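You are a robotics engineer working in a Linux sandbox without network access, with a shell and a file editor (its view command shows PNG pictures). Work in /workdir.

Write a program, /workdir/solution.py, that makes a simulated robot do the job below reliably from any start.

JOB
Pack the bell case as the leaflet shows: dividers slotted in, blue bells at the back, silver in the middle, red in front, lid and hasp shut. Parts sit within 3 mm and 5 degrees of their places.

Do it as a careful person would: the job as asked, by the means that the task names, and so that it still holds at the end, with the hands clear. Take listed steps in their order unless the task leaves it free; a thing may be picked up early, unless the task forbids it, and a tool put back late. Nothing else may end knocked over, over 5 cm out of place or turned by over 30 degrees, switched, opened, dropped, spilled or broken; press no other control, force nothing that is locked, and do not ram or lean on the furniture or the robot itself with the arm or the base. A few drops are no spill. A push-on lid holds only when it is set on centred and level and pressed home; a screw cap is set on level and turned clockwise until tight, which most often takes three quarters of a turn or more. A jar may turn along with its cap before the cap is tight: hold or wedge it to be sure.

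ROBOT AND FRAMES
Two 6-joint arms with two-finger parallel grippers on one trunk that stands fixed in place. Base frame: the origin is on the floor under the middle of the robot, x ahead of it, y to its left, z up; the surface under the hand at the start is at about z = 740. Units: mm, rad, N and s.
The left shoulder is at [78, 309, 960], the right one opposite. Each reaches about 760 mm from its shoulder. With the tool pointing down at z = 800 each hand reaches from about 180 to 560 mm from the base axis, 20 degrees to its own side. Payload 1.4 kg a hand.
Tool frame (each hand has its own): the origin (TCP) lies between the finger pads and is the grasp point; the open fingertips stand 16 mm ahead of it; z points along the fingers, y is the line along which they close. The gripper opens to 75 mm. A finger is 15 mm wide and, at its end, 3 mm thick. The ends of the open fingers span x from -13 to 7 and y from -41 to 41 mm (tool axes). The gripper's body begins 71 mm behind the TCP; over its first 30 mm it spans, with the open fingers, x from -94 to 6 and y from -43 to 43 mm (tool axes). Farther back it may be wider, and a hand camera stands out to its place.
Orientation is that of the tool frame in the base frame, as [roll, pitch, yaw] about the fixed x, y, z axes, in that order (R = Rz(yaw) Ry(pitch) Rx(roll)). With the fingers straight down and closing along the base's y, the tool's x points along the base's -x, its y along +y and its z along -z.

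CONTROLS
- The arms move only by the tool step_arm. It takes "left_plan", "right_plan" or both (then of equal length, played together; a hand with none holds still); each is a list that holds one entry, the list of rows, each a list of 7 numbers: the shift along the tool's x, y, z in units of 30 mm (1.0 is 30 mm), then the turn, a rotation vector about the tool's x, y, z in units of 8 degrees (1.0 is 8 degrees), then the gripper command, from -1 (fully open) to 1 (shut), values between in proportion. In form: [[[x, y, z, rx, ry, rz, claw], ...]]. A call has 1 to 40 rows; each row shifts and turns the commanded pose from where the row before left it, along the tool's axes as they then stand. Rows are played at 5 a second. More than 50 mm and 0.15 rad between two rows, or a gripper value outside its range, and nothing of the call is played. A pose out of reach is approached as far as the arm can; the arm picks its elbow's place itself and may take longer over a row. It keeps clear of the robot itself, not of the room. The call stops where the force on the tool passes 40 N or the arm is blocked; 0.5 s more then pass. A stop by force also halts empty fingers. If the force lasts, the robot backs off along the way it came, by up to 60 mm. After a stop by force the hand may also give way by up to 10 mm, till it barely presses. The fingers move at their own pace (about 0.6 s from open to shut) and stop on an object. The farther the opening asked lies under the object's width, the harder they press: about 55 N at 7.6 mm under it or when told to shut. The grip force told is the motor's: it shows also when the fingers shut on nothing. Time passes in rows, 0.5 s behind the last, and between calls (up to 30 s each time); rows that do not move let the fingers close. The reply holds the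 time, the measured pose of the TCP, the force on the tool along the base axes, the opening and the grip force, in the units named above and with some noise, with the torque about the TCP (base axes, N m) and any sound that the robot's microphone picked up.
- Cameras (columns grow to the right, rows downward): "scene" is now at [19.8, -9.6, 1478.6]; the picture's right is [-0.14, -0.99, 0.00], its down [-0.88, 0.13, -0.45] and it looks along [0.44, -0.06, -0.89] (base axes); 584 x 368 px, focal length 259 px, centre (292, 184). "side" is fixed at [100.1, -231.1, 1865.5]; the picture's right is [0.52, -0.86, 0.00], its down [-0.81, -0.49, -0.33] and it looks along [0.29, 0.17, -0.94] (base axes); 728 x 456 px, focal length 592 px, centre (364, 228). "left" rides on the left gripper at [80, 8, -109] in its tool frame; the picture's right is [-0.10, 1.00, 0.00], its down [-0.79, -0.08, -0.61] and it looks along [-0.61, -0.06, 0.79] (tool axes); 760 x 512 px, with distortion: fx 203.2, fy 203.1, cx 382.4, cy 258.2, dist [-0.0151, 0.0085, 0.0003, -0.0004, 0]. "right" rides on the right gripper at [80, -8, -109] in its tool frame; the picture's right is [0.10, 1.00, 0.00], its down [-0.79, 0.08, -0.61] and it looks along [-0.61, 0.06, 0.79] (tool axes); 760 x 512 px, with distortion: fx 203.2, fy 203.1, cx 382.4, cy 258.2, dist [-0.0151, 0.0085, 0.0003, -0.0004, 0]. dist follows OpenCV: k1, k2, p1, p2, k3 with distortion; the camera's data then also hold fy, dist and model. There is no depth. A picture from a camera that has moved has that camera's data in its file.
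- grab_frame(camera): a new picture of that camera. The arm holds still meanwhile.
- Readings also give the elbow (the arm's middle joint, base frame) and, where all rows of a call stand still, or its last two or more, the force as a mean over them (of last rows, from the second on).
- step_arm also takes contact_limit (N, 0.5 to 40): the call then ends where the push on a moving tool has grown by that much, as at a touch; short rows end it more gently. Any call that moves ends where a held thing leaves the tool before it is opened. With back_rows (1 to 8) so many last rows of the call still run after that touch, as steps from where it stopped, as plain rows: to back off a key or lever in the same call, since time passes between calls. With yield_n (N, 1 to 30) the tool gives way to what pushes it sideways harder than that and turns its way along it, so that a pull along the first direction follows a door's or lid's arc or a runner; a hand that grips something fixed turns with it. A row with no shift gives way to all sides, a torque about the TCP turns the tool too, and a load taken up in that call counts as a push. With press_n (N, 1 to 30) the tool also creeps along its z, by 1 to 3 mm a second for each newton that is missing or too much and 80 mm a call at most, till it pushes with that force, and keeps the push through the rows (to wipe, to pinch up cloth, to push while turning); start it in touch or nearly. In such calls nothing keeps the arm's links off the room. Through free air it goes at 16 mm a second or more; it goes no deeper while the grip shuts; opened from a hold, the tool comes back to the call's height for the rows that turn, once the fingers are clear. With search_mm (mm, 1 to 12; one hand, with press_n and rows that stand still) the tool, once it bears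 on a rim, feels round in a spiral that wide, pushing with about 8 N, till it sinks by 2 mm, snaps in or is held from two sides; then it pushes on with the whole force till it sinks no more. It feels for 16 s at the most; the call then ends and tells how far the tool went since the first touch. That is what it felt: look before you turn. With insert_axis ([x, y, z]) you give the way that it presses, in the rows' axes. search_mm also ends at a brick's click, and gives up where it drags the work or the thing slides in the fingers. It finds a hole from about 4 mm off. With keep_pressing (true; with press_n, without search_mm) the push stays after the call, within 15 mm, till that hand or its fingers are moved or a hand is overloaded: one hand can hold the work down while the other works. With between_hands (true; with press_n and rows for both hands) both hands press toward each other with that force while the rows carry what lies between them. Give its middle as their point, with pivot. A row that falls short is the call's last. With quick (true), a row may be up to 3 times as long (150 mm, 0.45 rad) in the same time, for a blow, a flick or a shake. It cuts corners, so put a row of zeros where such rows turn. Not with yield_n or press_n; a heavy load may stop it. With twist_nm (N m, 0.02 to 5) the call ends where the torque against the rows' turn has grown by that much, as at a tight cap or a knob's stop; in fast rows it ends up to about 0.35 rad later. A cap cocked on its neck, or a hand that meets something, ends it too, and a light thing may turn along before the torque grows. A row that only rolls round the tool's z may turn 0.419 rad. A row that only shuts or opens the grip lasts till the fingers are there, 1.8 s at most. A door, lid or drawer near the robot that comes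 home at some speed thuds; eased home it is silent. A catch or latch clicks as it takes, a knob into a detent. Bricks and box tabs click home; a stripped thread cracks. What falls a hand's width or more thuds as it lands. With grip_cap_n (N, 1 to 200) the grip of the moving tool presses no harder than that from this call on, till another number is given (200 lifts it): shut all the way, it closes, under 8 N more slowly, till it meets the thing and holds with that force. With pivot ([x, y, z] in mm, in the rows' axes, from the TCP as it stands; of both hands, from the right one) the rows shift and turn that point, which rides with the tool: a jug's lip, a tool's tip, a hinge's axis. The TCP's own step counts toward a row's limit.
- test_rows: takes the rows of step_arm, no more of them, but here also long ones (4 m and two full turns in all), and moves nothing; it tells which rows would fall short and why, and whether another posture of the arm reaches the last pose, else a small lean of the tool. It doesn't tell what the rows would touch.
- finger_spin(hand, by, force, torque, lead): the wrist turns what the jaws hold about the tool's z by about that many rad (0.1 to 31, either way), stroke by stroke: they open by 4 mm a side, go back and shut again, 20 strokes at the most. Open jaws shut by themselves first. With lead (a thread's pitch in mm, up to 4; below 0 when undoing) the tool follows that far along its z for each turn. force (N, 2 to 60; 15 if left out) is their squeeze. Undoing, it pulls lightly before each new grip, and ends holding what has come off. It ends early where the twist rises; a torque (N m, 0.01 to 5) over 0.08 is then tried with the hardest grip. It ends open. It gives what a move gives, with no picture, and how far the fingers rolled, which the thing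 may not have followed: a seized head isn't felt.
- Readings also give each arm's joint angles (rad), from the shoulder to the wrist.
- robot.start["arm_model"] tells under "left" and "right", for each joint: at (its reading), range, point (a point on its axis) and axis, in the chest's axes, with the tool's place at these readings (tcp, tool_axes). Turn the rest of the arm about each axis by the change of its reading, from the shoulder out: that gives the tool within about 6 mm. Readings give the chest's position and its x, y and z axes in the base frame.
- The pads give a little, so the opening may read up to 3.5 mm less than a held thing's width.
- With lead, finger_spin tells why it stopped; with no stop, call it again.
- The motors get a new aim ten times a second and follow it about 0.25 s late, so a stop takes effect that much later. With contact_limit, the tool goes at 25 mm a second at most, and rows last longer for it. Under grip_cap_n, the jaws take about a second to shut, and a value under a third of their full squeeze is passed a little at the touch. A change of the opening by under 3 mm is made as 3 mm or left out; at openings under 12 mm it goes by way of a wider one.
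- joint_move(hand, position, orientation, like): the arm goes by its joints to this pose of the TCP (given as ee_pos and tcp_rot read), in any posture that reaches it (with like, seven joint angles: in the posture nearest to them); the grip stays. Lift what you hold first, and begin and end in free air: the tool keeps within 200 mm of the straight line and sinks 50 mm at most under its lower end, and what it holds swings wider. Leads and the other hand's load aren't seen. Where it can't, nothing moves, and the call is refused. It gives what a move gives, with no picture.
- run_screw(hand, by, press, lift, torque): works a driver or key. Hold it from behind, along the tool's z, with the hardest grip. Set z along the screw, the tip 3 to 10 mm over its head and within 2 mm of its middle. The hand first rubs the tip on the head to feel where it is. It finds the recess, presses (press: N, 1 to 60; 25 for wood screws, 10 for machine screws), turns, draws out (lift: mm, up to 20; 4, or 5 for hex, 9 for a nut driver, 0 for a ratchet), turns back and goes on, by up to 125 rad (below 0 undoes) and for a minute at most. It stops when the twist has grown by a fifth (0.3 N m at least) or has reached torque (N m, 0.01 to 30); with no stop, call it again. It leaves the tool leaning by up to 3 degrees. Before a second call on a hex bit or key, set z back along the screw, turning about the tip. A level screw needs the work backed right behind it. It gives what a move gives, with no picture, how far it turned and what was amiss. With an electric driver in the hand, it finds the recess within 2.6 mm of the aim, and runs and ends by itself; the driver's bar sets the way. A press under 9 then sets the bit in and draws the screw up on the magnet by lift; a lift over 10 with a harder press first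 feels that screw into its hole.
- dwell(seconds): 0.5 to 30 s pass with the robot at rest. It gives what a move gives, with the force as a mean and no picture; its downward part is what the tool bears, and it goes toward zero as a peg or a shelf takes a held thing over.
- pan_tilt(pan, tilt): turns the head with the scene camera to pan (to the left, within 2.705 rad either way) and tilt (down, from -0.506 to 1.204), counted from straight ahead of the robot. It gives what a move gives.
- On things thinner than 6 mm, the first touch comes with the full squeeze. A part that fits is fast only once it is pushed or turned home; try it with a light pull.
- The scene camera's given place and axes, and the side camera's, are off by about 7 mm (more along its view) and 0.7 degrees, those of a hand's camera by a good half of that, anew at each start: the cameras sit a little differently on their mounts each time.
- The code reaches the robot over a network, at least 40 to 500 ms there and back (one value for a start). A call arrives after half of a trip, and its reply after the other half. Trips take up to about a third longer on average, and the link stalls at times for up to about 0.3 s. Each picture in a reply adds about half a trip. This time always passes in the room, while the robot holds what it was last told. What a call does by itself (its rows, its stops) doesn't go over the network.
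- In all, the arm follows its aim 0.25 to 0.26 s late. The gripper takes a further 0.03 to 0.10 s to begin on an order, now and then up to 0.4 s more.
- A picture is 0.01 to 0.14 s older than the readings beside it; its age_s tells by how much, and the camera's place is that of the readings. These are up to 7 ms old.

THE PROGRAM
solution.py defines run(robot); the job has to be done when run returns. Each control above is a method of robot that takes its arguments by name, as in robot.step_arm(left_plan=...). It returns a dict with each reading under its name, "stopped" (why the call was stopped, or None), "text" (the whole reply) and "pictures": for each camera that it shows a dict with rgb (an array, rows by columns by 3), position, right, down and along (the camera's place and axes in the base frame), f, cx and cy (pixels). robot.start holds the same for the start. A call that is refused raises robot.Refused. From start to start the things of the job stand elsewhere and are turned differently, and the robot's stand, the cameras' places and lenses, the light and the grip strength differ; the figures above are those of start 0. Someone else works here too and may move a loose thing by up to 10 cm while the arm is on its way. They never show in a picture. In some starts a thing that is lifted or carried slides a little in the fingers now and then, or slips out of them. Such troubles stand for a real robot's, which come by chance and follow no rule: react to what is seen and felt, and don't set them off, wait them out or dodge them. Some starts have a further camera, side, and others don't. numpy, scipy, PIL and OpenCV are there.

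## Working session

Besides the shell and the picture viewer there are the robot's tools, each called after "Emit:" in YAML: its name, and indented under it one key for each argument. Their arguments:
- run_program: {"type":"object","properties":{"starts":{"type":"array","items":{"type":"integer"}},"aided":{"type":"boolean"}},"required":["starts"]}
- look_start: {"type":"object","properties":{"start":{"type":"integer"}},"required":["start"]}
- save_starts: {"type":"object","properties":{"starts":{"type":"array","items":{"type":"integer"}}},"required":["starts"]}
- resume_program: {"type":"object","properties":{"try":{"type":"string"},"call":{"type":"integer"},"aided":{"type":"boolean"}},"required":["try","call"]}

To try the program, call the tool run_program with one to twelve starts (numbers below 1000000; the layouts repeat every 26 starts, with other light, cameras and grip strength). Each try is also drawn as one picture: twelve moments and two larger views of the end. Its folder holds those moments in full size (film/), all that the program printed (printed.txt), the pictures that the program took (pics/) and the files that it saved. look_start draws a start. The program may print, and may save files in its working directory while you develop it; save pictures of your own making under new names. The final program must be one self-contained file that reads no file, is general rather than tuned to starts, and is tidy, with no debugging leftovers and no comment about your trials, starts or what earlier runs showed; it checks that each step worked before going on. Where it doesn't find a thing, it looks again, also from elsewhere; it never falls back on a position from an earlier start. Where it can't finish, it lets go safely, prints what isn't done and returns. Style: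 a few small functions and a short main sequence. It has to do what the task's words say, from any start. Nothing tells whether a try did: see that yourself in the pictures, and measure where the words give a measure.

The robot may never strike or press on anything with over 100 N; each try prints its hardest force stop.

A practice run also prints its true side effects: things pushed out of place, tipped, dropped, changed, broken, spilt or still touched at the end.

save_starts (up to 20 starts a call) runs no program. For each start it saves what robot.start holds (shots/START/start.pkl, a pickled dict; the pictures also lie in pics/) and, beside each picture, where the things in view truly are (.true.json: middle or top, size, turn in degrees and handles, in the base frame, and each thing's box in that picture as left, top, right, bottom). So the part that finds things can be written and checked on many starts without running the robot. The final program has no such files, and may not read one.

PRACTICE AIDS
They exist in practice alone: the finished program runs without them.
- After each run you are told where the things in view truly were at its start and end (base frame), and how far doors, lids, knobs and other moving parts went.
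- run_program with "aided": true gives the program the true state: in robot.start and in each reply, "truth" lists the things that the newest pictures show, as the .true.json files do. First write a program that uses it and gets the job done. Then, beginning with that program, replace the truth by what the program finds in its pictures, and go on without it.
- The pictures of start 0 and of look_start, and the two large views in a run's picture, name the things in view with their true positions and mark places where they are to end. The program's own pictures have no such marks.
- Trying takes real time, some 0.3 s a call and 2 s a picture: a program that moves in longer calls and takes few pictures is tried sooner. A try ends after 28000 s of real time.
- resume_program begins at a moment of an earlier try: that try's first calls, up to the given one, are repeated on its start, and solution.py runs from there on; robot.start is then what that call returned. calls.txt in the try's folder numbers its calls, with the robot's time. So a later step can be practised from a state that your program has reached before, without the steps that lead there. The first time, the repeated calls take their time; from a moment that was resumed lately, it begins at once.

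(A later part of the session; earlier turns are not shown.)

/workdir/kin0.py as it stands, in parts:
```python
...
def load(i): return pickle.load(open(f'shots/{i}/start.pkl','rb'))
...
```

```bash
cd /workdir && cat src/40_arm.py src/50_table.py
```

```text
# ---------------------------------------------------------------- arms

JOINT_LOW = np.array([-148.0, -88, 38, -88, 2, -118])
JOINT_HIGH = np.array([173.0, 118, 175, 88, 178, 118])
FULL_GAP = 75.0
BODY = [box((-200, -600, 0), (185, 600, 790)), box((-200, -600, 0), (140, 600, 850)), box((-40, -40, 0), (40, 40, 1500)),
        box((18, 258, 0), (102, 342, 995)), box((18, -342, 0), (102, -258, 995))]


def forward(side, joints):
    """Tool pose for six joint angles; side is 1 for the left arm and -1 for the right."""
    a, b, c, d, e, f = joints
    return (flat(60, 300 * side, -side * a, 960) @ frame((20, 0, 0), (0, b, 0)) @ frame((0, 0, 264), (0, c - 90, 0))
            @ frame((245, 0, 60), (0, d - 90, 0)) @ frame((0, 0, -74), (side * (e - 90), 0, 0))
            @ flat(0, 0, side * f) @ tool((-44, 0, -166.3), 0, 0))


def inverse(side, pose):
    """Joint angles for a tool pose; out of reach, the elbow comes out straight."""
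    wrist = apply(pose, (-44, 0, -166.3)) - (60, 300 * side, 960)
    swing = np.degrees(np.arctan2(wrist[1], wrist[0]))
    hand = (flat(0, 0, -swing) @ pose @ tool((0, 0, 0), 0, 0))[:3, :3]
    pitch, roll, spin = Rotation.from_matrix(hand).as_euler('YXZ')
    out, high = np.hypot(*wrist[:2]) - 20 + 74 * np.sin(pitch), wrist[2] + 74 * np.cos(pitch)
    upper, fore = 264, np.hypot(245, 60)
    bend = np.arccos(np.clip((out ** 2 + high ** 2 - upper ** 2 - fore ** 2) / (2 * upper * fore), -1, 1))
    shoulder = np.arctan2(out, high) - np.arctan2(fore * np.sin(bend), upper + fore * np.cos(bend))
    elbow = bend + np.arctan2(60, 245)
    return np.r_[-side * swing, np.degrees([shoulder, elbow, pitch - shoulder - elbow + np.pi,
                                            np.pi / 2 + side * roll, side * spin])]


def blend(start, end, shares):
    """Tool poses on the straight way between two, with heading and tilt changing evenly."""
    ends = [np.r_[pose[:3, 3], Rotation.from_matrix((pose @ tool((0, 0, 0), 0, 0))[:3, :3]).as_euler('ZYX', True)]
            for pose in (start, end)]
    steps = [ends[0] + (ends[1] - ends[0]) * share for share in shares]
    return [tool(step[:3], step[3], -step[4]) @ frame(turn=(-step[5], 0, 0)) for step in steps]


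def hand_points(gap):
    """Points on the fingers, the gripper's body, its camera and the wrist."""
    fingers = [(x, s * (gap / 2 + y), z) for s in (1, -1) for x, y, z in
               ((6, 3, 16), (-5, 3, 16), (6, 8, -12), (-40, 8, -12), (6, 24, -52), (-94, 26, -56))]
    body = list(product((6, -44, -94), (-43, 0, 43), (-71, -101)))
    camera = [(x, y, z) for x, z in ((63, -122), (97, -96), (111, -114), (77, -140)) for y in (-32, 0, 32)]
    return np.array(fingers + body + camera + list(product((-9, -79), (-35, 35), (-166, -200))))


class Arm:
    """Moves one hand in true coordinates, making up for joint offsets, sag and friction."""

    def __init__(self, robot, name, side):
        self.robot, self.name, self.side = robot, name, side
        self.offsets, self.fix = np.zeros(6), np.eye(4)
        self.sag, self.drag = np.zeros(6), np.array([0.17, 0.35, 0.22, 0.25, 0.25, 0.25])
        self.opening, self.load, self.shortfall = FULL_GAP, None, 1.5
        self.read(robot.start)
        self.aim = self.joints
        self.told_mount = inv(forward(side, self.joints)) @ View(robot.start['pictures'][name]).pose
        self.mount = self.told_mount

    def read(self, reply):
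        pose = frame(reply[self.name + '_ee_pos'])
        pose[:3, :3] = Rotation.from_euler('xyz', reply[self.name + '_tcp_rot']).as_matrix()
        self.joints, self.gap = inverse(self.side, pose), reply[self.name + '_finger_gap']

    @property
    def pose(self):
        return self.fix @ forward(self.side, self.joints + self.offsets)

    def holds(self):
        return self.load and (7 < self.gap < 15 if self.load.is_bell else 0.7 < self.gap < 4)

    def solve(self, pose):
        return inverse(self.side, inv(self.fix) @ pose) - self.offsets

    def slack(self, pose):
        """Degrees left to the nearest joint limit."""
        joints = self.solve(pose)
        return min((joints - JOINT_LOW).min(), (JOINT_HIGH - joints).min())

    def view(self):
        view = View(self.robot.grab_frame(camera=self.name)['pictures'][self.name])
        self.joints = inverse(self.side, view.pose @ inv(self.told_mount))
        view.pose = self.pose @ self.mount
        return view

    def steps(self, aims):
        """The tool's shifts and turns from each set of joint angles to the next."""
        poses = [forward(self.side, joints) for joints in aims]
        return [untwist(inv(one) @ other) for one, other in zip(poses, poses[1:])]

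    def rows(self, steps):
        return {self.name + '_plan': [[[*map(float, step / (30, 30, 30, 8, 8, 8)), 1 - 2 * self.opening / FULL_GAP]
                                       for step in steps]]}

    def reaches(self, poses):
        """Whether the robot would let the hand go through these poses."""
        rows = self.rows(self.steps([self.aim, *map(self.solve, poses)]))
        return 'fall short' not in self.robot.test_rows(**rows)['text']

    def play(self, steps, **options):
        """Sends shifts and turns of the commanded pose; returns why the arm stopped early, if it did."""
        for first in range(0, len(steps), 40):
            reply = self.robot.step_arm(**self.rows(steps[first:first + 40]), **options)
            self.read(reply)
            if reply['stopped'] or 'out of reach' in reply['text']:
                self.aim = self.joints + self.sag
                return reply['stopped'] or f'the {self.name} arm fell short'
        return None

    def grip(self, opening, force=200):
        self.opening = opening
        self.play([np.zeros(6)] * (3 if force == 200 else 6), grip_cap_n=force)

    def follow(self, poses, touching=False, **options):
        """Plays a path. Each joint is led by its friction; what is missed in free air is learnt."""
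        steps, last, way = [], self.joints, np.zeros(6)
        if min(self.slack(pose) for pose in poses) < -15:
            raise Trouble(f'out of reach for the {self.name} arm')
        for joints in map(self.solve, poses):
            way = np.clip(way + (joints - last) / 0.2, -1, 1)
            aim = joints + self.sag + way * self.drag
            step, = self.steps([self.aim, aim])
            steps += self.steps(np.linspace(self.aim, aim, 2 + int(max(norm(step[:3]) / 45, norm(step[3:]) / 7.7))))
            self.aim, last = aim, joints
        stopped = self.play(steps + [np.zeros(6)] * 2, **options)
        if not stopped and not touching:
            missed = np.clip(last - self.joints, -0.6, 0.6)
            self.sag = np.clip(self.sag + 0.5 * missed, -2.5, 2.5)
            self.drag = np.clip(self.drag + 0.05 * missed * way, 0.03, 0.8)
        return stopped

    def move(self, goal, step=25, **options):
        way = untwist(inv(self.pose) @ goal)
        count = int(np.ceil(max(norm(way[:3]) / step, norm(way[3:]) / 4.5, 1)))
        shares = 0.5 - 0.5 * np.cos(np.pi * np.arange(1, count + 1) / count)
        return self.follow(blend(self.pose, goal, shares), **options)

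    def go(self, goal, step=25):
        stopped = self.move(goal, step)
        if stopped:
            raise Trouble(stopped)

    def settle(self, goal, point=(0, 0, 0), within=0.8):
        """Nudges the command until a point that rides with the tool is where the goal pose has it."""
        for _ in range(9):
            error = apply(goal, point) - apply(self.pose, point)
            if norm(error * (1, 1, 0.5)) < within:
                return
            aim, count = forward(self.side, self.aim), int(norm(error) / 5) + 2
            self.aim = inverse(self.side, frame(0.75 * error) @ aim)
            stopped = self.play([np.r_[0.75 * error @ aim[:3, :3] / count, 0, 0, 0]] * count + [np.zeros(6)])
            if stopped:
                raise Trouble(stopped)


# ---------------------------------------------------------------- what stands on the table

class Part:
    """A divider or a bell; its pose counts from its holder, which is a thing or an arm."""

    def __init__(self, kind, holder, pose):
        self.kind, self.holder, self.local = kind, holder, pose
        self.is_bell = kind not in ('long', 'short')
        self.half = {'long': LONG, 'short': SHORT}.get(kind)
        self.solid = divider_shape(self.half) if self.half else (np.zeros((0, 4, 3)), BELL_BOXES)
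        self.extent = (21, 21, 84) if self.is_bell else (self.half, 2, DIVIDER_HEIGHT)
        self.grip_height, self.lift = (70, 96) if self.is_bell else (38, 62)
        self.tilt = self.bound = self.packed = None

    @property
    def pose(self):
        return self.holder.pose @ self.local

    def shape(self, eye):
        return (bell_outline(eye), []) if self.is_bell else self.solid

    def corners(self):
        x, y, z = self.extent
        return np.array(list(product((-x, 0, x), (-y, y), (0, z / 2))))


class Thing:
    """The case, the rack or the tray."""

    def __init__(self, table, index, name, shape, marks, surround):
        self.table, self.name, self.slots = table, name, slice(12 + 3 * index, 15 + 3 * index)
        self.bare, self.marks, self.surround = shape, marks, surround

    @property
    def pose(self):
        return flat(*self.table.state[self.slots], TABLE)

    def parts(self):
        return [part for part in self.table.parts if part.holder is self]

    def landmarks(self):
        """The parts that help to place the thing; packed bells do not, as they are checked against it."""
        return [part for part in self.parts() if not (part.is_bell and self is self.table.case)]

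    def shape(self, eye):
        edges = [moved(part.local, part.shape(apply(inv(part.local), eye))[0]) for part in self.landmarks()]
        return (np.concatenate([self.bare[0]] + edges),
                self.bare[1] + [block for part in self.parts() if not part.is_bell
                                for block in placed(part.local, part.solid[1])])


class Table:
    """Keeps a Kalman estimate of both arms' joint offsets and of where the things stand."""

    def __init__(self, robot):
        def marks(half_x, half_y, z, limit=np.inf):
            points = ring(half_x, half_y, z, ANY, 20)[:, 0]
            return points[points[:, 0] < limit]

        self.robot, self.parts, self.lid, self.hasp = robot, [], 100.0, 80.0
        self.left, self.right = self.arms = Arm(robot, 'left', 1), Arm(robot, 'right', -1)
        self.state, self.cov = np.zeros(21), np.diag([1.5 ** 2] * 12 + [0.0] * 9)
        lid = lid_pose(self.lid)
        self.case = Thing(self, 0, 'case', case_shape(),
                          np.r_[marks(80, 88, 52), marks(80, 88, 8), marks(40, 55, 8),
                                apply(lid, np.r_[marks(80, 88, 4), marks(80, 88, 40)])],
                          np.r_[marks(100, 112, 0, 60), apply(lid, marks(100, 112, 45, 60))])
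        self.rack = Thing(self, 1, 'rack', rack_shape(), marks(78, 88, 8), marks(98, 108, 8))
        self.tray = Thing(self, 2, 'tray', tray_shape(), marks(117.5, 117.5, 11),
                          np.r_[marks(103, 103, 11), marks(133, 133, 11)])

    def other(self, arm):
        return self.left if arm is self.right else self.right

    def doubt(self, thing, mm, degrees):
        extra = np.zeros(21)
        extra[thing.slots] = mm ** 2, mm ** 2, degrees ** 2
        return np.diag(extra)

    def spot(self, view, thing):
        """Finds a thing anywhere in a picture of the head camera; tells whether it did."""
        def refine(place):
            x, match = fit(view, thing.shape, lambda x: flat(*(place + x * (12, 8, 3)), TABLE), 3, [])
            note('spot', thing.name, place + x * (12, 8, 3), match)
            return match, *(place + x * (12, 8, 3))

        places = search_table(view, table_cues(view)[thing.name], thing.marks, thing.surround)
        match, *place = max(map(refine, places), default=[0])
        if match < 0.25:
            return False
        if norm((place - self.state[thing.slots]) / (30, 30, 5)) > 1:
            self.state[thing.slots] = place
            self.cov[thing.slots], self.cov[:, thing.slots] = 0, 0
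        self.cov += self.doubt(thing, 9, 1.5)
        return True

    def blocks(self, arm, *without):
        """What hides things from a hand's camera."""
        return placed(arm.pose, hand_boxes(arm.gap)) + [
            block for part in self.parts if part not in without for block in placed(part.pose, part.solid[1])]

    def look(self, arm, thing):
        """Fits a thing in a new picture of the hand's camera, and corrects the arm by it."""
        def in_tool(state):
            return inv(forward(arm.side, arm.joints + state[own])) @ flat(*state[thing.slots], TABLE)

        view, own = arm.view(), slice(0, 6) if arm is self.left else slice(6, 12)
        guess, noise = in_tool(self.state), np.diag([0.8, 0.8, 0.8, 0.25, 0.25, 0.25]) ** 2
        slopes = np.stack([untwist(in_tool(self.state + 0.01 * e) @ inv(guess)) / 0.01 for e in np.eye(21)], 1)
        hand, blocks, found = arm.pose, self.blocks(arm, *thing.landmarks()), []
        for mm, degrees, starts in ((2, 1, 150), (12, 5, 700)):
            spread = np.linalg.cholesky(slopes @ (self.cov + self.doubt(thing, mm, degrees)) @ slopes.T + 3 * noise)
            x, match = fit(view, thing.shape, lambda x: hand @ twist(spread @ x) @ guess, 6, blocks, starts)
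            found.append((match, *spread @ x))
            if match > 0.55:
                break
        match, *error = max(found)
        surprise = error @ inv(slopes @ self.cov @ slopes.T + noise) @ error
        note('look', arm.name, thing.name, match, np.array(error), surprise)
        if match < 0.3:
            raise Trouble(f'the {thing.name} is not where it was')
        self.cov += self.doubt(thing, 20, 8) if surprise > 20 else self.doubt(thing, 0.2, 0.1)
        gain = self.cov @ slopes.T @ inv(slopes @ self.cov @ slopes.T + noise)
        self.state, self.cov = self.state + gain @ error, self.cov - gain @ slopes @ self.cov
        self.left.offsets, self.right.offsets = self.state[:6], self.state[6:12]
        arm.fix = thing.pose @ inv(twist(error) @ guess) @ inv(forward(arm.side, arm.joints + arm.offsets))
        view.pose = arm.pose @ arm.mount
        return view

    def measure(self, view, arm, part, spread, starts=60):
        """Refines a part's pose along the axes that the spread allows; returns the match."""
        def change(x):
            return up(part.grip_height) @ twist(axes @ x) @ up(-part.grip_height)

        axes, pose = np.diag(spread)[:, np.array(spread) > 0], part.pose
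        blocks = self.blocks(arm, part) + placed(self.case.pose, self.case.bare[1][:4])
        if part.holder is not arm:
            blocks += placed(part.holder.pose, part.holder.bare[1])
        x, match = fit(view, part.shape, lambda x: pose @ change(x), axes.shape[1], blocks, starts)
        note('measure', part.kind, match, axes @ x)
        part.local = part.local @ change(x)
        return match

    def obstacles(self, *without):
        """What a hand has to keep clear of; the leaflet stands behind the tray."""
        boxes = [box((-86, -95, 0), (86, 95, 48), self.case.pose @ lid_pose(self.lid)),
                 box((-8, -14, -47), (2, 14, 2), self.case.pose @ hasp_pose(self.lid, self.hasp)),
                 box((-999, -999, 0), (999, 999, TABLE)), box((150, -260, 0), (300, 200, 330), self.tray.pose)]
        boxes += [wall for thing in (self.case, self.rack, self.tray) for wall in placed(thing.pose, thing.bare[1][:4])]
        return boxes + BODY + [box((-x, -y, 0), (x, y, z), part.pose) for part in self.parts for x, y, z in [part.extent]
                        if part not in without and part.holder not in self.arms]

    def room(self, arm, poses, points, *without):
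        """The least of the clearance in mm and the joints' slack in degrees over some poses."""
        return min(clearance(np.concatenate([apply(pose, points) for pose in poses]), self.obstacles(*without)),
                   min(map(arm.slack, poses)) + 2)

    def travel(self, arm, goal):
        """Takes a hand to the goal, drawing it back on the way as far as the lid and the rest require."""
        def room(route):
            stops = [arm.pose] + route
            return self.room(arm, [pose for a, b in zip(stops, stops[1:])
                                   for pose in blend(a, b, np.linspace(0, 1, 12))], points)

        points = hand_points(max(arm.gap, arm.opening))
        if arm.load:
            points = np.r_[points, apply(arm.load.local, arm.load.corners())]
        height = max(arm.pose[2, 3], goal[2, 3], TABLE + 150)
        routes = [[goal]] + [[frame((-back, 0, height - pose[2, 3])) @ pose for pose in (arm.pose, goal)] + [goal]
                             for back in (0, 40, 80, 120, 160)]
        enough = min(self.room(arm, [arm.pose, goal], points) - 2, 15)
        route = max(routes, key=lambda route: min(room(route), enough))
        note('travel', arm.name, len(route), room(route), enough)
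        for pose in route:
            arm.go(pose)
```

```bash
cd /workdir && cat src/60_job.py
```

```text
# ---------------------------------------------------------------- looking

def note(*words):
    pass


def park(table, arm):
    goal = tool((240, 480 * arm.side, 960), 0, 0)
    if norm(arm.pose[:3, 3] - goal[:3, 3]) > 40:
        table.travel(arm, goal)


def survey(table):
    """Finds the three things with the head camera, from other directions if need be."""
    missing = [table.case, table.rack, table.tray]
    for pan, tilt in ((0.1, 1.08), (0.45, 1.0), (-0.35, 1.0), (0.1, 0.85)):
        table.robot.pan_tilt(pan=pan, tilt=tilt)
        view = View(table.robot.grab_frame(camera='scene')['pictures']['scene'])
        missing = [thing for thing in missing if not table.spot(view, thing)]
        if not missing:
            return
    raise Trouble(f'the {missing[0].name} was not found')


def calibrate(table, arm):
    """Finds where the hand's camera truly sits, from the open fingers in its picture."""
    spread, found = np.array([3, 3, 5, 0.5, 0.5, 0.5]), []
    for heading in (20, 50, -10):
        table.travel(arm, tool((340, 400 * arm.side, 910), heading * arm.side, 5))
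        view, edges = arm.view(), finger_edges(arm.gap, arm.side)
        view.pose = np.eye(4)
        x, match = fit(view, lambda _: (edges, []), lambda x: twist(x * spread) @ inv(arm.told_mount), 6, [])
        found.append((match, *x))
        note('calibrate', match, x * spread)
        if match > 0.78:
            break
    arm.mount = arm.told_mount @ inv(twist(max(found)[1:] * spread))


def overlook(table, arm, thing, turn=0):
    """Looks at a thing from well above its front."""
    height = 220 if thing is table.tray else 170
    poses = [thing.pose @ tool((x, y, height), heading, tilt) for y, heading, x, tilt in
             product((0, 40 * arm.side), (turn, turn - 25 * arm.side), (-60, -30, -90, 0), (25, 10, 40))]
    points = hand_points(arm.gap)
    table.travel(arm, max(poses, key=lambda pose: min(table.room(arm, [pose], points), 20)))
    return table.look(arm, thing)


def find_bells(table, wanted):
    """Finds the bells of the wanted colours that stand on the tray or around it."""
    def stand(x, y):
        return flat(x, y, 0, TRAY_FLOOR * (max(abs(x), abs(y)) < 120))

    arm, tray, wanted = table.right, table.tray, list(wanted)
    table.parts = [part for part in table.parts if part.holder is not tray]
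    for turn in (0, 35, -30):
        view = overlook(table, arm, tray, turn)
        blocks = placed(arm.pose, hand_boxes(arm.gap)) + placed(table.case.pose, [box((-90, -99, 0), (90, 99, 56))])
        for score, x, y in search_bells(view, lambda x, y: tray.pose @ stand(x, y), 200, blocks):
            if score < 0.38 or any(norm(part.local[:2, 3] - (x, y)) < 36 for part in tray.parts()):
                continue
            colour = bell_colour(view, tray.pose @ stand(x, y), apply(tray.pose, grid(0, 0, 100, 100, 20, TRAY_FLOOR)))
            note('bell', colour, score, x, y)
            if colour in wanted:
                wanted.remove(colour)
                table.parts.append(Part(colour, tray, stand(x, y)))
        if not wanted:
            return
    raise Trouble(f'a {wanted[0]} bell was not found')


# ---------------------------------------------------------------- packing

def grasp_pose(part, heading, tilt):
    """The hand in the frame of a part that it holds."""
    return tool((0, 0, part.grip_height), heading, tilt)


def best_heading(table, arm, part, place, tilt):
    """How well, and with which heading, a hand can hold a part at a place and above it."""
    def merit(heading):
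        low = place @ grasp_pose(part, heading, tilt)
        poses = [low, up(part.lift / 2) @ low, up(part.lift) @ low]
        return min(table.room(arm, poses, hand_points(26), part), 14) - 0.02 * abs(arm.solve(low)[5])

    return max((merit(heading), heading) for heading in (range(-180, 180, 12) if part.is_bell else (0, 180)))


def plan(table, arm, part, start, goal):
    """The merit, heading and tilt of the best grasp that suits a part both at the start and at the goal."""
    options = []
    for tilt in (24, 32, 40) if part.is_bell else (5, 15, 25, 35, 42):
        (here, heading), (there, _) = (best_heading(table, arm, part, place, tilt) for place in (start, goal))
        options.append((min(here, there) - (0.15 if part.is_bell else 0.03) * (tilt - 22), heading, tilt))
    return max(options)


def choose(table, kind, place):
    """Plans the next move toward a place: arm, part, heading and tilt. The part learns where it is bound."""
    goal, loose = table.case.pose @ place, [part for part in table.parts if part.kind == kind and not part.packed]
    loose = [part for part in loose if part.holder is table.case] or loose
    moves = []
    for arm in [table.right, table.left] if loose[0].is_bell else [table.left]:
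        moves += [(*plan(table, arm, part, part.pose, goal), arm, part, (table.case, place)) for part in loose]
        merit, heading, tilt, arm, part, bound = max(moves, key=lambda move: move[0])
        note('plan', arm.name, merit, heading, tilt)
        if merit > 6:
            break
    if merit < 4 and part.is_bell:
        spot = free_spot(table, part)
        first = plan(table, table.right, part, part.pose, table.tray.pose @ spot)
        if min(first[0], plan(table, table.left, part, table.tray.pose @ spot, goal)[0]) > merit + 2:
            (merit, heading, tilt), arm, bound = first, table.right, (table.tray, spot)
    part.bound = bound
    return arm, part, heading, tilt


def free_spot(table, bell):
    """A place on the tray from which the left hand can take a bell over."""
    spots = [flat(x, y, 0, z) for x, y, z in grid(0, 0, 90, 90, 30, TRAY_FLOOR)
             if all(norm(other.local[:2, 3] - (x, y)) > 50 for other in table.tray.parts() if other is not bell)]
    return max(spots, key=lambda spot: best_heading(table, table.left, bell, table.tray.pose @ spot, 40))


def pick(table, arm, part, heading, tilt):
    holder, grasp = part.holder, grasp_pose(part, heading, tilt)
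    park(table, table.other(arm))
    arm.opening = 26
    table.travel(arm, up(part.lift) @ part.pose @ grasp)
    spread = (3, 3, 0, 0, 0, 0) if part.is_bell else (3, 0.5, 0, 0, 0, 0.3)
    if table.measure(table.look(arm, holder), arm, part, spread) < 0.25:
        part.holder = None
        raise Trouble(f'a {part.kind} part is not where it was')
    arm.go(up(34) @ part.pose @ grasp, 12)
    if part.is_bell:
        table.measure(arm.view(), arm, part, (1.5, 1.5, 1.5, 0, 0, 0))
    else:
        table.measure(table.look(arm, holder), arm, part, (1, 0.5, 0, 0, 0, 0.3))
    arm.settle(part.pose @ grasp)
    arm.grip(0)
    note('grip', arm.gap, untwist(inv(grasp) @ inv(part.pose) @ arm.pose))
    shift = untwist(inv(arm.pose) @ part.pose @ grasp)
    part.local = twist(shift * (1, 0, 1, 0, 1, 0)) @ inv(grasp_pose(part, 0, tilt))
    part.holder, part.tilt, arm.load = arm, tilt, part
    if not arm.holds():
        raise Trouble(f'the fingers missed a {part.kind} part')
    arm.go(up(part.lift) @ arm.pose, 10)


def hover(table, arm, hand, height):
    """Brings the held part to a height above its place, and corrects that until the picture agrees."""
    part = arm.load
    for _ in range(3):
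        arm.settle(hand(height), part.local[:3, 3])
        table.look(arm, part.bound[0])
        error = (hand(height) @ part.local - part.pose)[:3, 3]
        note('hover', error)
        if norm(error[:2]) < 1:
            return


def slot_in(table, arm, hand):
    """Lowers a divider between its ribs, anew if it meets their tops, and presses it home."""
    def press(height, along=0, across=0):
        arm.move(hand(height, along, across), 4, touching=True)
        note('down', height, untwist(inv(hand(0) @ arm.load.local) @ arm.load.pose))
        return (arm.pose - hand(0))[2, 3]

    for across in (0, 0, 1.2, -1.2):
        hover(table, arm, lambda height: hand(height, 0, across), 50)
        if press(36, 0, across) < 41 or press(26, 0, across) < 38:
            break
        arm.move(hand(52), 6, touching=True)
    else:
        raise Trouble('a divider does not find its slots')
    for height, along in ((15, 0), (-3, 0), (-10, 3), (-10, -3), (-20, 6), (-20, -6)):
        left = press(height, along)
        if left < 1.2 or left - height > 27:
            break
    arm.move(arm.pose, touching=True)
    if left > 10:
        raise Trouble('a divider sticks in its slots')


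def put(table, arm):
    """Sets the held part down where it is bound; tells whether it is packed."""
    def hand(height, along=0, across=0):
        return holder.pose @ place @ flat(0, 0, heading, height) @ flat(along, across) @ inv(part.local)

    part, (holder, place) = arm.load, arm.load.bound
    heading = best_heading(table, arm, part, holder.pose @ place, part.tilt)[1]
    table.travel(arm, hand(part.lift))
    view = table.look(arm, holder)
    table.measure(view, arm, part, (2, 0.3, 2, 0.3, 2, 0) if part.is_bell else (1, 0.3, 1.5, 0.2, 1.5, 0.2))
    arm.go(hand(55), 10)
    if part.is_bell:
        table.measure(table.look(arm, holder), arm, part, (1, 0.3, 1, 0.3, 1, 0))
        arm.settle(hand(46), part.local[:3, 3], 2)
        arm.go(hand(9, arm.shortfall), 10)
        hover(table, arm, lambda height: hand(height, arm.shortfall), 3.5)
    else:
        slot_in(table, arm, hand)
    expected = inv(holder.pose @ place) @ part.pose
    part.local, part.holder, arm.load = place, holder, None
    arm.grip(24)
    arm.go(up(part.lift) @ arm.pose, 12)
    if table.measure(table.look(arm, holder), arm, part, (1.5, 1.5, 0, 0, 0, 0) if part.is_bell else (0, 0, 2, 0, 0, 0)) < 0.25:
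        part.holder = None
        raise Trouble(f'a {part.kind} part is not where it was put')
    error = untwist(inv(place) @ part.local)
    if part.is_bell and holder is table.case:
        short = apply(flat(0, 0, -heading), expected[:3, 3] - error[:3])[0]
        arm.shortfall += 0.4 * (np.clip(short, -0.5, 3.5) - arm.shortfall)
    note('put', part.kind, error, arm.shortfall)
    part.packed = holder is table.case and norm(error[:3]) < (2.1 if part.is_bell else 3)
    if part.packed:
        part.local = part.local if part.is_bell else place
    return part.packed


def pack(table, kind, place):
    for _ in range(4):
        if not any(arm.load for arm in table.arms):
            pick(table, *choose(table, kind, place))
        if put(table, table.left if table.left.load else table.right):
            return
    raise Trouble(f'a {kind} part does not sit in its place')


# ---------------------------------------------------------------- closing

def close_lid(table):
    """Pinches the hasp and eases the lid down along its arc."""
    def hand(angle):
        return table.case.pose @ tool(apply(hasp_pose(angle, 80), (0, 0, -36)), 0, tilt + (60 - tilt) * angle / 100) @ up(-4)

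    arm = table.left
    park(table, table.right)
    overlook(table, arm, table.case)
    for tilt in (28, 24, 20, 16):
        if arm.reaches([frame((-8, 0, 0)) @ hand(angle) for angle in (30, -2)]):
            break
    arm.opening = 50
    table.travel(arm, hand(table.lid) @ up(-70))
    arm.go(hand(table.lid), 10)
    arm.grip(0, 10)
    if 22 < arm.gap < 29:
        arc = np.r_[np.arange(table.lid - 1, 10, -3), 10:-1.9:-0.6]
        arm.follow([hand(angle) for angle in arc], touching=True)
        table.lid = min(arc, key=lambda angle: norm(hand(angle)[:3, 3] - arm.pose[:3, 3]))
    note('lid', tilt, table.lid, arm.gap, str('thud' in table.robot._last['text']), table.robot._last['left_force'])
    shut = table.lid < 3 and 22 < arm.gap < 29
    arm.grip(50)
    arm.go(arm.pose @ up(-50))
    if not shut:
        raise Trouble('the lid did not shut')
    table.lid, table.case.bare = 0.0, shut_case_shape()


def measure_hasp(table, arm):
    def pose_at(x, start):
        return table.case.pose @ frame(x[1:]) @ hasp_pose(0, start + 7 * x[0])

    view, blocks = table.look(arm, table.case), placed(arm.pose, hand_boxes(arm.gap))
    fits = [(*fit(view, hasp_shape, lambda x: pose_at(x * (1, 0.4, 0.7, 0.7), start), 4, blocks, 30), start)
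            for start in range(0, 101, 14)]
    x, match, start = max(fits, key=lambda found: found[1])
    table.hasp = start + 7 * x[0]
    note('hasp', table.hasp, match, x[1:], np.array([f[1] * 100 for f in fits]))
    if match < 0.3:
        raise Trouble('the hasp was not seen')


def close_hasp(table):
    """Folds the hasp down with the side of a fingertip, and presses it until it is seen to be shut."""
    def hand(angle, deeper=0):
        tip = frame(apply(hasp_pose(0, angle), (deeper - 4, 0, -41)), (0, -lean, 0))
        return table.case.pose @ tip @ tool((0, 0, 0), -90 * arm.side, 10) @ up(-16)

    points = hand_points(0)
    for lean, arm in product((42, 36, 30, 24), table.arms):
        poses = [hand(115), hand(60, -15), hand(0, -10)]
        if (table.room(arm, poses, points[points[:, 2] < -30]) > 5
                and arm.reaches([frame((-8, 0, 0)) @ pose for pose in poses])):
            break
    note('push', lean, arm.name)
    park(table, table.other(arm))
    arm.opening = 0
    table.travel(arm, hand(115))
    for deeper in (8, 16, 28, 40, None):
        measure_hasp(table, arm)
        if table.hasp < 3 or not deeper:
            break
        arc = [hand(angle) for angle in np.arange(table.hasp + 20, 0, -7)]
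        note('pushed', arm.follow(arc + [hand(0, depth) for depth in range(0, deeper + 1, 2)], touching=True),
             table.robot._last[arm.name + '_force'], apply(inv(table.case.pose) @ arm.pose, (0, 0, 16)))
        arm.follow([hand(0, depth) for depth in range(deeper, -12, -8)] + [hand(30, -15), hand(60, -15)], touching=True)
    arm.go(up(30) @ hand(100))
    if table.hasp >= 3:
        raise Trouble('the hasp did not shut')


# ---------------------------------------------------------------- the job

def prepare(table):
    table.parts = [Part(kind, table.rack, flat(x, 0, 90, TRAY_FLOOR))
                   for kind, x in (('long', 60), ('long', 20), ('short', -20), ('short', -60))]
    survey(table)
    calibrate(table, table.right)
    find_bells(table, ['blue', 'silver', 'red'] * 3)
    park(table, table.right)
    calibrate(table, table.left)
    overlook(table, table.left, table.rack)
    overlook(table, table.left, table.case)


def recover(table):
    """Takes the hands out of the way and finds everything anew."""
    for arm in table.arms:
        if arm.load and not arm.holds():
            arm.load.holder, arm.load = None, None
    lost = [part.kind for part in table.parts if not part.holder]
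    table.parts = [part for part in table.parts if part.holder]
    for arm in table.arms:
        if not arm.load:
            arm.grip(max(arm.opening, 26))
        if arm.pose[2, 3] < TABLE + 150:
            arm.go(up(TABLE + 160 - arm.pose[2, 3]) @ arm.pose, 12)
        park(table, arm)
    if table.lid > 90:
        survey(table)
    if lost:
        note('LOST', str(lost))
        if lost[0] in ('long', 'short'):
            overlook(table, table.left, table.rack)
            overlook(table, table.left, table.case)
            park(table, table.left)
            raise Trouble('divider lost')
        find_bells(table, lost + [part.kind for part in table.tray.parts()])


def attempt(table, step, *details):
    for tries_left in (3, 2, 1, 0):
        try:
            return step(table, *details)
        except Trouble as trouble:
            note('TROUBLE', trouble)
            print(table.robot.n, trouble, [arm.pose[:3, 3].round() for arm in table.arms])
            if not tries_left:
                raise
            recover(table)


def run(robot):
    table = Table(robot)
    for arm in table.arms:
        arm.go(tool((240, 480 * arm.side, 960), 0, 0))
    steps = [('long', flat(x, 0, 90, CASE_FLOOR)) for x in (26.25, -26.25)]
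    steps += [('short', flat(0, y, 0, CASE_FLOOR)) for y in (-29.25, 29.25)]
    steps += [(colour, flat(x, y, 0, CASE_FLOOR)) for colour, x in (('blue', 52.5), ('silver', 0), ('red', -52.5))
              for y in (58.5, 0, -58.5)]
    try:
        attempt(table, prepare)
        for kind, place in steps:
            attempt(table, pack, kind, place)
        attempt(table, close_lid)
        attempt(table, close_hasp)
    except Trouble as trouble:
        print('not done:', trouble)
    for arm in table.arms:
        park(table, arm)
```

```bash
cd /workdir && cat build.py dev.py sub.py ov.py ev.py at.py t5.py tr.py; cat x_reach.py; ls
```

```text
import glob,sys
src=''.join(open(f).read() for f in sorted(glob.glob('/workdir/src/*.py'))).rstrip()+'\n'
open('/workdir/core.py','w').write(src)
mode=sys.argv[1] if len(sys.argv)>1 else ''
if mode=='final': open('/workdir/solution.py','w').write(src)
if mode=='dev':
    extra=open(sys.argv[2]).read() if len(sys.argv)>2 else ''
    open('/workdir/solution.py','w').write(src+'\n\nimport sys; sys.path.insert(0,"/workdir"); import dev\n'+extra+'\n_run=run\ndef run(robot):\n    dev.hook(globals()); _run(dev.Logged(robot))\n')
"""Development only: logs every call of the robot with its reply into log.pkl."""
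import pickle, numpy as np
class Logged:
    def __init__(s, robot):
        s._r = robot; s.start = robot.start; s.Refused = robot.Refused; s._f = open('log.pkl', 'wb'); s.n = 0
        if 'left' not in robot.start.get('pictures', {}) or 'left_ee_pos' not in robot.start:
            s.start = dict(robot.dwell(seconds=1)); s.start['pictures'] = {c: robot.grab_frame(camera=c)['pictures'][c] for c in ('left', 'right')}
        s._put('start', {}, s.start)
    def _put(s, name, kw, r):
        pickle.dump((name, kw, r), s._f); s._f.flush()
    def __getattr__(s, name):
        fn = getattr(s._r, name)
        def call(**kw):
            r = fn(**kw); s._last = r; s.n += 1; s._put(name, kw, r); return r
        return call
def read(path):
    out = []
    with open(path + '/log.pkl', 'rb') as f:
        while True:
            try: out.append(pickle.load(f))
            except EOFError: return out
def shots(path):
    """[(call number, camera, picture, last readings)]"""
    out = []; last = None
    for i, (name, kw, r) in enumerate(read(path)):
        if 'left_ee_pos' in r: last = r
        if name == 'grab_frame':
            for c, p in r['pictures'].items(): out.append((i, c, p, last))
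    return out

CUR=[None]
_oi=Logged.__init__
def _ni(s,robot): _oi(s,robot); CUR[0]=s; s.loud=0
Logged.__init__=_ni
def note(*w):
    f=lambda x: np.array2string(np.asarray(x,float),precision=1,suppress_small=True,max_line_width=200,floatmode='fixed') if isinstance(x,(np.ndarray,list,tuple)) else '%.2f'%x if isinstance(x,float) else str(x)
    line='%3d '%(CUR[0].n if CUR[0] else 0)+' '.join(map(f,w))
    if CUR[0] is None or getattr(CUR[0],'loud',0): print(line)
    else: open('notes.txt','a').write(line+'\n')
def hook(g): g['note']=note
class Replay:
    """plays back a log: for checking vision offline (valid as long as the calls stay the same in kind)"""
    class Refused(Exception): pass
        s.L=read(path); s.start=s.L[0][2]; s.n=0; s.loud=1; CUR[0]=s
    def __getattr__(s,name):
        def call(**kw):
            if name=='grab_frame':
                while s.L[s.n+1][0]!='grab_frame': s.n+=1
            elif s.L[s.n+1][0]=='grab_frame': return next(r for n,k,r in s.L[s.n::-1] if 'left_ee_pos' in r)
            s.n+=1; return s.L[s.n][2]
        return call
def sub(p,a,b):
    p='/workdir/src/'+[f for f in __import__('os').listdir('/workdir/src') if f.startswith(str(p))][0]
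    s=open(p).read(); assert s.count(a)==1,(p,a,s.count(a)); open(p,'w').write(s.replace(a,b))
def between(p,a,b,new):
    p='/workdir/src/'+[f for f in __import__('os').listdir('/workdir/src') if f.startswith(str(p))][0]
    s=open(p).read(); assert s.count(a)==1,(p,a,s.count(a)); i=s.index(a); j=s.index(b,i) if b else len(s); open(p,'w').write(s[:i]+new+s[j:])
"""replays a run with core.py and draws the fitted edges: ov.py rundir call,call,... [crop] [scale]"""
import sys,dev,core,ba,numpy as np,cv2,importlib.util
d=sys.argv[1]; want=[int(x) for x in sys.argv[2].split(',')]; crop=tuple(map(int,sys.argv[3].split(','))) if len(sys.argv)>3 else (200,60,560,330); sc=int(sys.argv[4]) if len(sys.argv)>4 else 2
sp=importlib.util.spec_from_file_location('sol',d+'/solution.py'); S=importlib.util.module_from_spec(sp); sp.loader.exec_module(S)
R=dev.Replay(d); ims={}; of=S.fit
def fit(view,shape,pose_at,size,blocks,*a,**k):
    x,q=of(view,shape,pose_at,size,blocks,*a,**k)
    if R.n in want:
        T=pose_at(x); e,own=shape(S.apply(S.inv(T),view.pose[:3,3])); P=S.apply(T,e[:,0]); P=P[view.shows(P,S.placed(T,own)+list(blocks))]
        class V: rgb=next(iter(R.L[R.n][2]['pictures'].values()))['rgb']
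        first=R.n not in ims
        ims[R.n]=ba.overlay(V,view.pixels(P),None,sc,(0,255,0) if first else (0,255,255),ims.get(R.n),1.4)
    return x,q
S.fit=fit
def note(*w):
    if R.n>max(want): raise IndexError
S.note=note
R._last={"text":"","left_force":0,"right_force":0}
try: S._run(R)
except IndexError: pass
ba.save('v/a.png',[ims[n][crop[1]*sc:crop[3]*sc,crop[0]*sc:crop[2]*sc] for n in want if n in ims],2 if len(want)<5 else 3)
"""placement errors from the truth in an aided log"""
import sys,dev,numpy as np,glob
from core import *
np.set_printoptions(suppress=True,linewidth=200,precision=1,floatmode='fixed')
def casepose(T):
    c=next(t for t in T if t['name']=='bell case'); return flat(*c['centre'][:2],c['yaw']+90,740)@frame((4,0,0))
def errors(T):
    C=casepose(T); out={}
    for t in T:
        q=apply(inv(C),t['centre'])
        if t['name'].endswith('souvenir bell') and abs(q[0])<80 and abs(q[1])<90:
            k=(int(round(q[0]/52.5)),int(round(q[1]/58.5))); out[k]=(t['name'][0],q[0]-52.5*k[0],q[1]-58.5*k[1],q[2]-50.2,t['tilt'])
    return out
if __name__=='__main__':
  for d in sum([sorted(glob.glob(a)) for a in sys.argv[1:]],[]):
    L=dev.read(d); E={}
    for n,k,r in L:
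        if n=='grab_frame' and any(t['name']=='bell case' for t in r.get('truth',[])): E.update(errors(r['truth']))
    print(d,' '.join('%s(%.1f,%.1f)'%v[:3]+('' if abs(v[3])<1.2 and v[4]<2 else '!z%.0f t%.0f'%v[3:]) for k,v in sorted(E.items(),reverse=True)))
"""replays a run up to a call and returns (module, table)"""
import sys,dev,numpy as np,importlib.util,io,contextlib
def at(d,n,src=None):
    sp=importlib.util.spec_from_file_location('sol',src or d+'/solution.py'); S=importlib.util.module_from_spec(sp); sp.loader.exec_module(S)
    R=dev.Replay(d); R._last={'text':'','left_force':0,'right_force':0}; T=[]
    oi=S.Table.__init__
    def ni(s,r): oi(s,r); T.append(s)
    S.Table.__init__=ni
    def note(*w):
        if R.n>=n and w[0]!='look': raise IndexError
    S.note=note
    try:
        with contextlib.redirect_stdout(io.StringIO()): (getattr(S,'_run',None) or S.run)(R)
    except IndexError: pass
    return S,T[0],R
import sys,time
from lay import *
def plan_all(n):
    tb=layout(n)
    for x in (26.25,-26.25): tb.parts.append(Part('long',tb.case,flat(x,0,90,CASE_FLOOR))); tb.parts[-1].packed=True
    for y in (-29.25,29.25): tb.parts.append(Part('short',tb.case,flat(0,y,0,CASE_FLOOR))); tb.parts[-1].packed=True
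    out=[]
    for colour,x in (('blue',52.5),('silver',0),('red',-52.5)):
        for y in (58.5,0,-58.5):
            place=flat(x,y,0,CASE_FLOOR)
            for hop in range(4):
                arm,part,h,t=choose(tb,colour,place); holder,pl=part.bound
                a=best_heading(tb,arm,part,part.pose,t); b=best_heading(tb,arm,part,holder.pose@pl,t)
                r=lambda P,hh: tb.room(arm,[P@grasp_pose(part,hh,t),up(48)@P@grasp_pose(part,hh,t),up(96)@P@grasp_pose(part,hh,t)],hand_points(26),part)
                out.append('%s%s%d:%.0f/%.0f'%('>' if holder is not tb.case else '',arm.name[0],t,min(r(part.pose,a[1]),30),min(r(holder.pose@pl,b[1]),30)))
                part.holder,part.local=holder,pl
                if holder is tb.case: part.packed=True; break
    print(n,' '.join(out),flush=True)
for n in sys.argv[1:]: plan_all(int(n))
"""trace of commanded vs measured: tr.py run a b [arm]"""
import sys,dev,numpy as np
from core import *
np.set_printoptions(precision=1,suppress=True,linewidth=200,floatmode='fixed',sign=' ')
L=dev.read(sys.argv[1]); a,b=int(sys.argv[2]),int(sys.argv[3]); name=sys.argv[4] if len(sys.argv)>4 else 'left'; side=1 if name=='left' else -1
def P(r):
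    p=frame(r[name+'_ee_pos']); p[:3,:3]=Rotation.from_euler('xyz',r[name+'_tcp_rot']).as_matrix(); return p
cmd=P(L[0][2])
for i,(n,k,r) in enumerate(L[:b+1]):
    if n=='step_arm':
        for row in k.get(name+'_plan',[[]])[0]: cmd=cmd@twist(np.array(row[:6])*(30,30,30,8,8,8))
        if r['stopped']: cmd=P(r)
        if i>=a: print(i,len(k.get(name+'_plan',[[]])[0]),'cmd',cmd[:3,3],'meas',P(r)[:3,3],'c-m',cmd[:3,3]-P(r)[:3,3],'dq',inverse(side,cmd)-inverse(side,P(r)),'F',np.array(r[name+'_force']),r[name+'_finger_gap'],r['stopped'] or '')
    elif i>=a: print(i,n)
print(inverse(side,cmd))
import pickle,re
def run(robot):
    table = Table(robot); out=[]
    for arm in table.arms: arm.go(tool((240, 480 * arm.side, 960), 0, 0))
    arm=table.right
    arm.go(tool((420,-200,900),0,25))
    for y,h,t in product((-380,-300,-220,-140,-60,20),(-60,-30,0,30,60,90),(24,32,40)):
        poses=[tool((450,y,900),h,t),tool((450,y,816),h,t)]+[tool((x,y,816),h,t) for x in range(400,199,-10)]
        txt=robot.test_rows(**arm.rows(arm.steps([arm.aim,*map(arm.solve,poses)])))['text']
        out.append((y,h,t,txt))
    pickle.dump(out,open('reach.pkl','wb'))
__pycache__
at.py
ba.py
bell.pkl
build.py
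cap.py
colour.pkl
core.py
dev.py
ev.py
ev2.py
ev3.py
ev3_020_start21.pkl
ev3_020_start7.pkl
fric.pkl
g_bell.py
g_bell2.py
g_bell3.py
g_case.py
g_case2.py
g_case3.py
g_fric.py
g_fric2.py
g_hand.py
g_hasp.py
g_hasp2.py
g_kin.py
g_rack.py
g_servo.py
hasp.pkl
kin0.py
kin1.py
lay.py
mont.py
ov.py
pics
runs
shots
solution.py
src
start0
sub.py
sv.py
t.py
t1.py
t2.py
t3.py
t4.py
t5.py
tr.py
v
x_lid.py
x_lid2.py
x_lid3.py
x_reach.py
x_servo.py
x_servo2.py
```

```bash
cd /workdir; python3 - <<'E'
import pickle,re
o=pickle.load(open('runs/023_start0/reach.pkl','rb'))
print(len(o)); print(o[0][3]); print(o[40][3])
E
```

```text
108
right hand would fall short: row 21, 22, 23 (row 21: the arm would meet the robot's body; short by 10.0 mm and 0.0 rad; no clear posture reaches the last pose from here)
right hand would fall short: row 16, 22, 23 (row 16: the arm would meet the robot's body; short by 5.0 mm and 0.0 rad; no clear posture reaches the last pose from here; it does with the tool turned by [-0.087, 0.471, -0.192] rad about the base axes)
```

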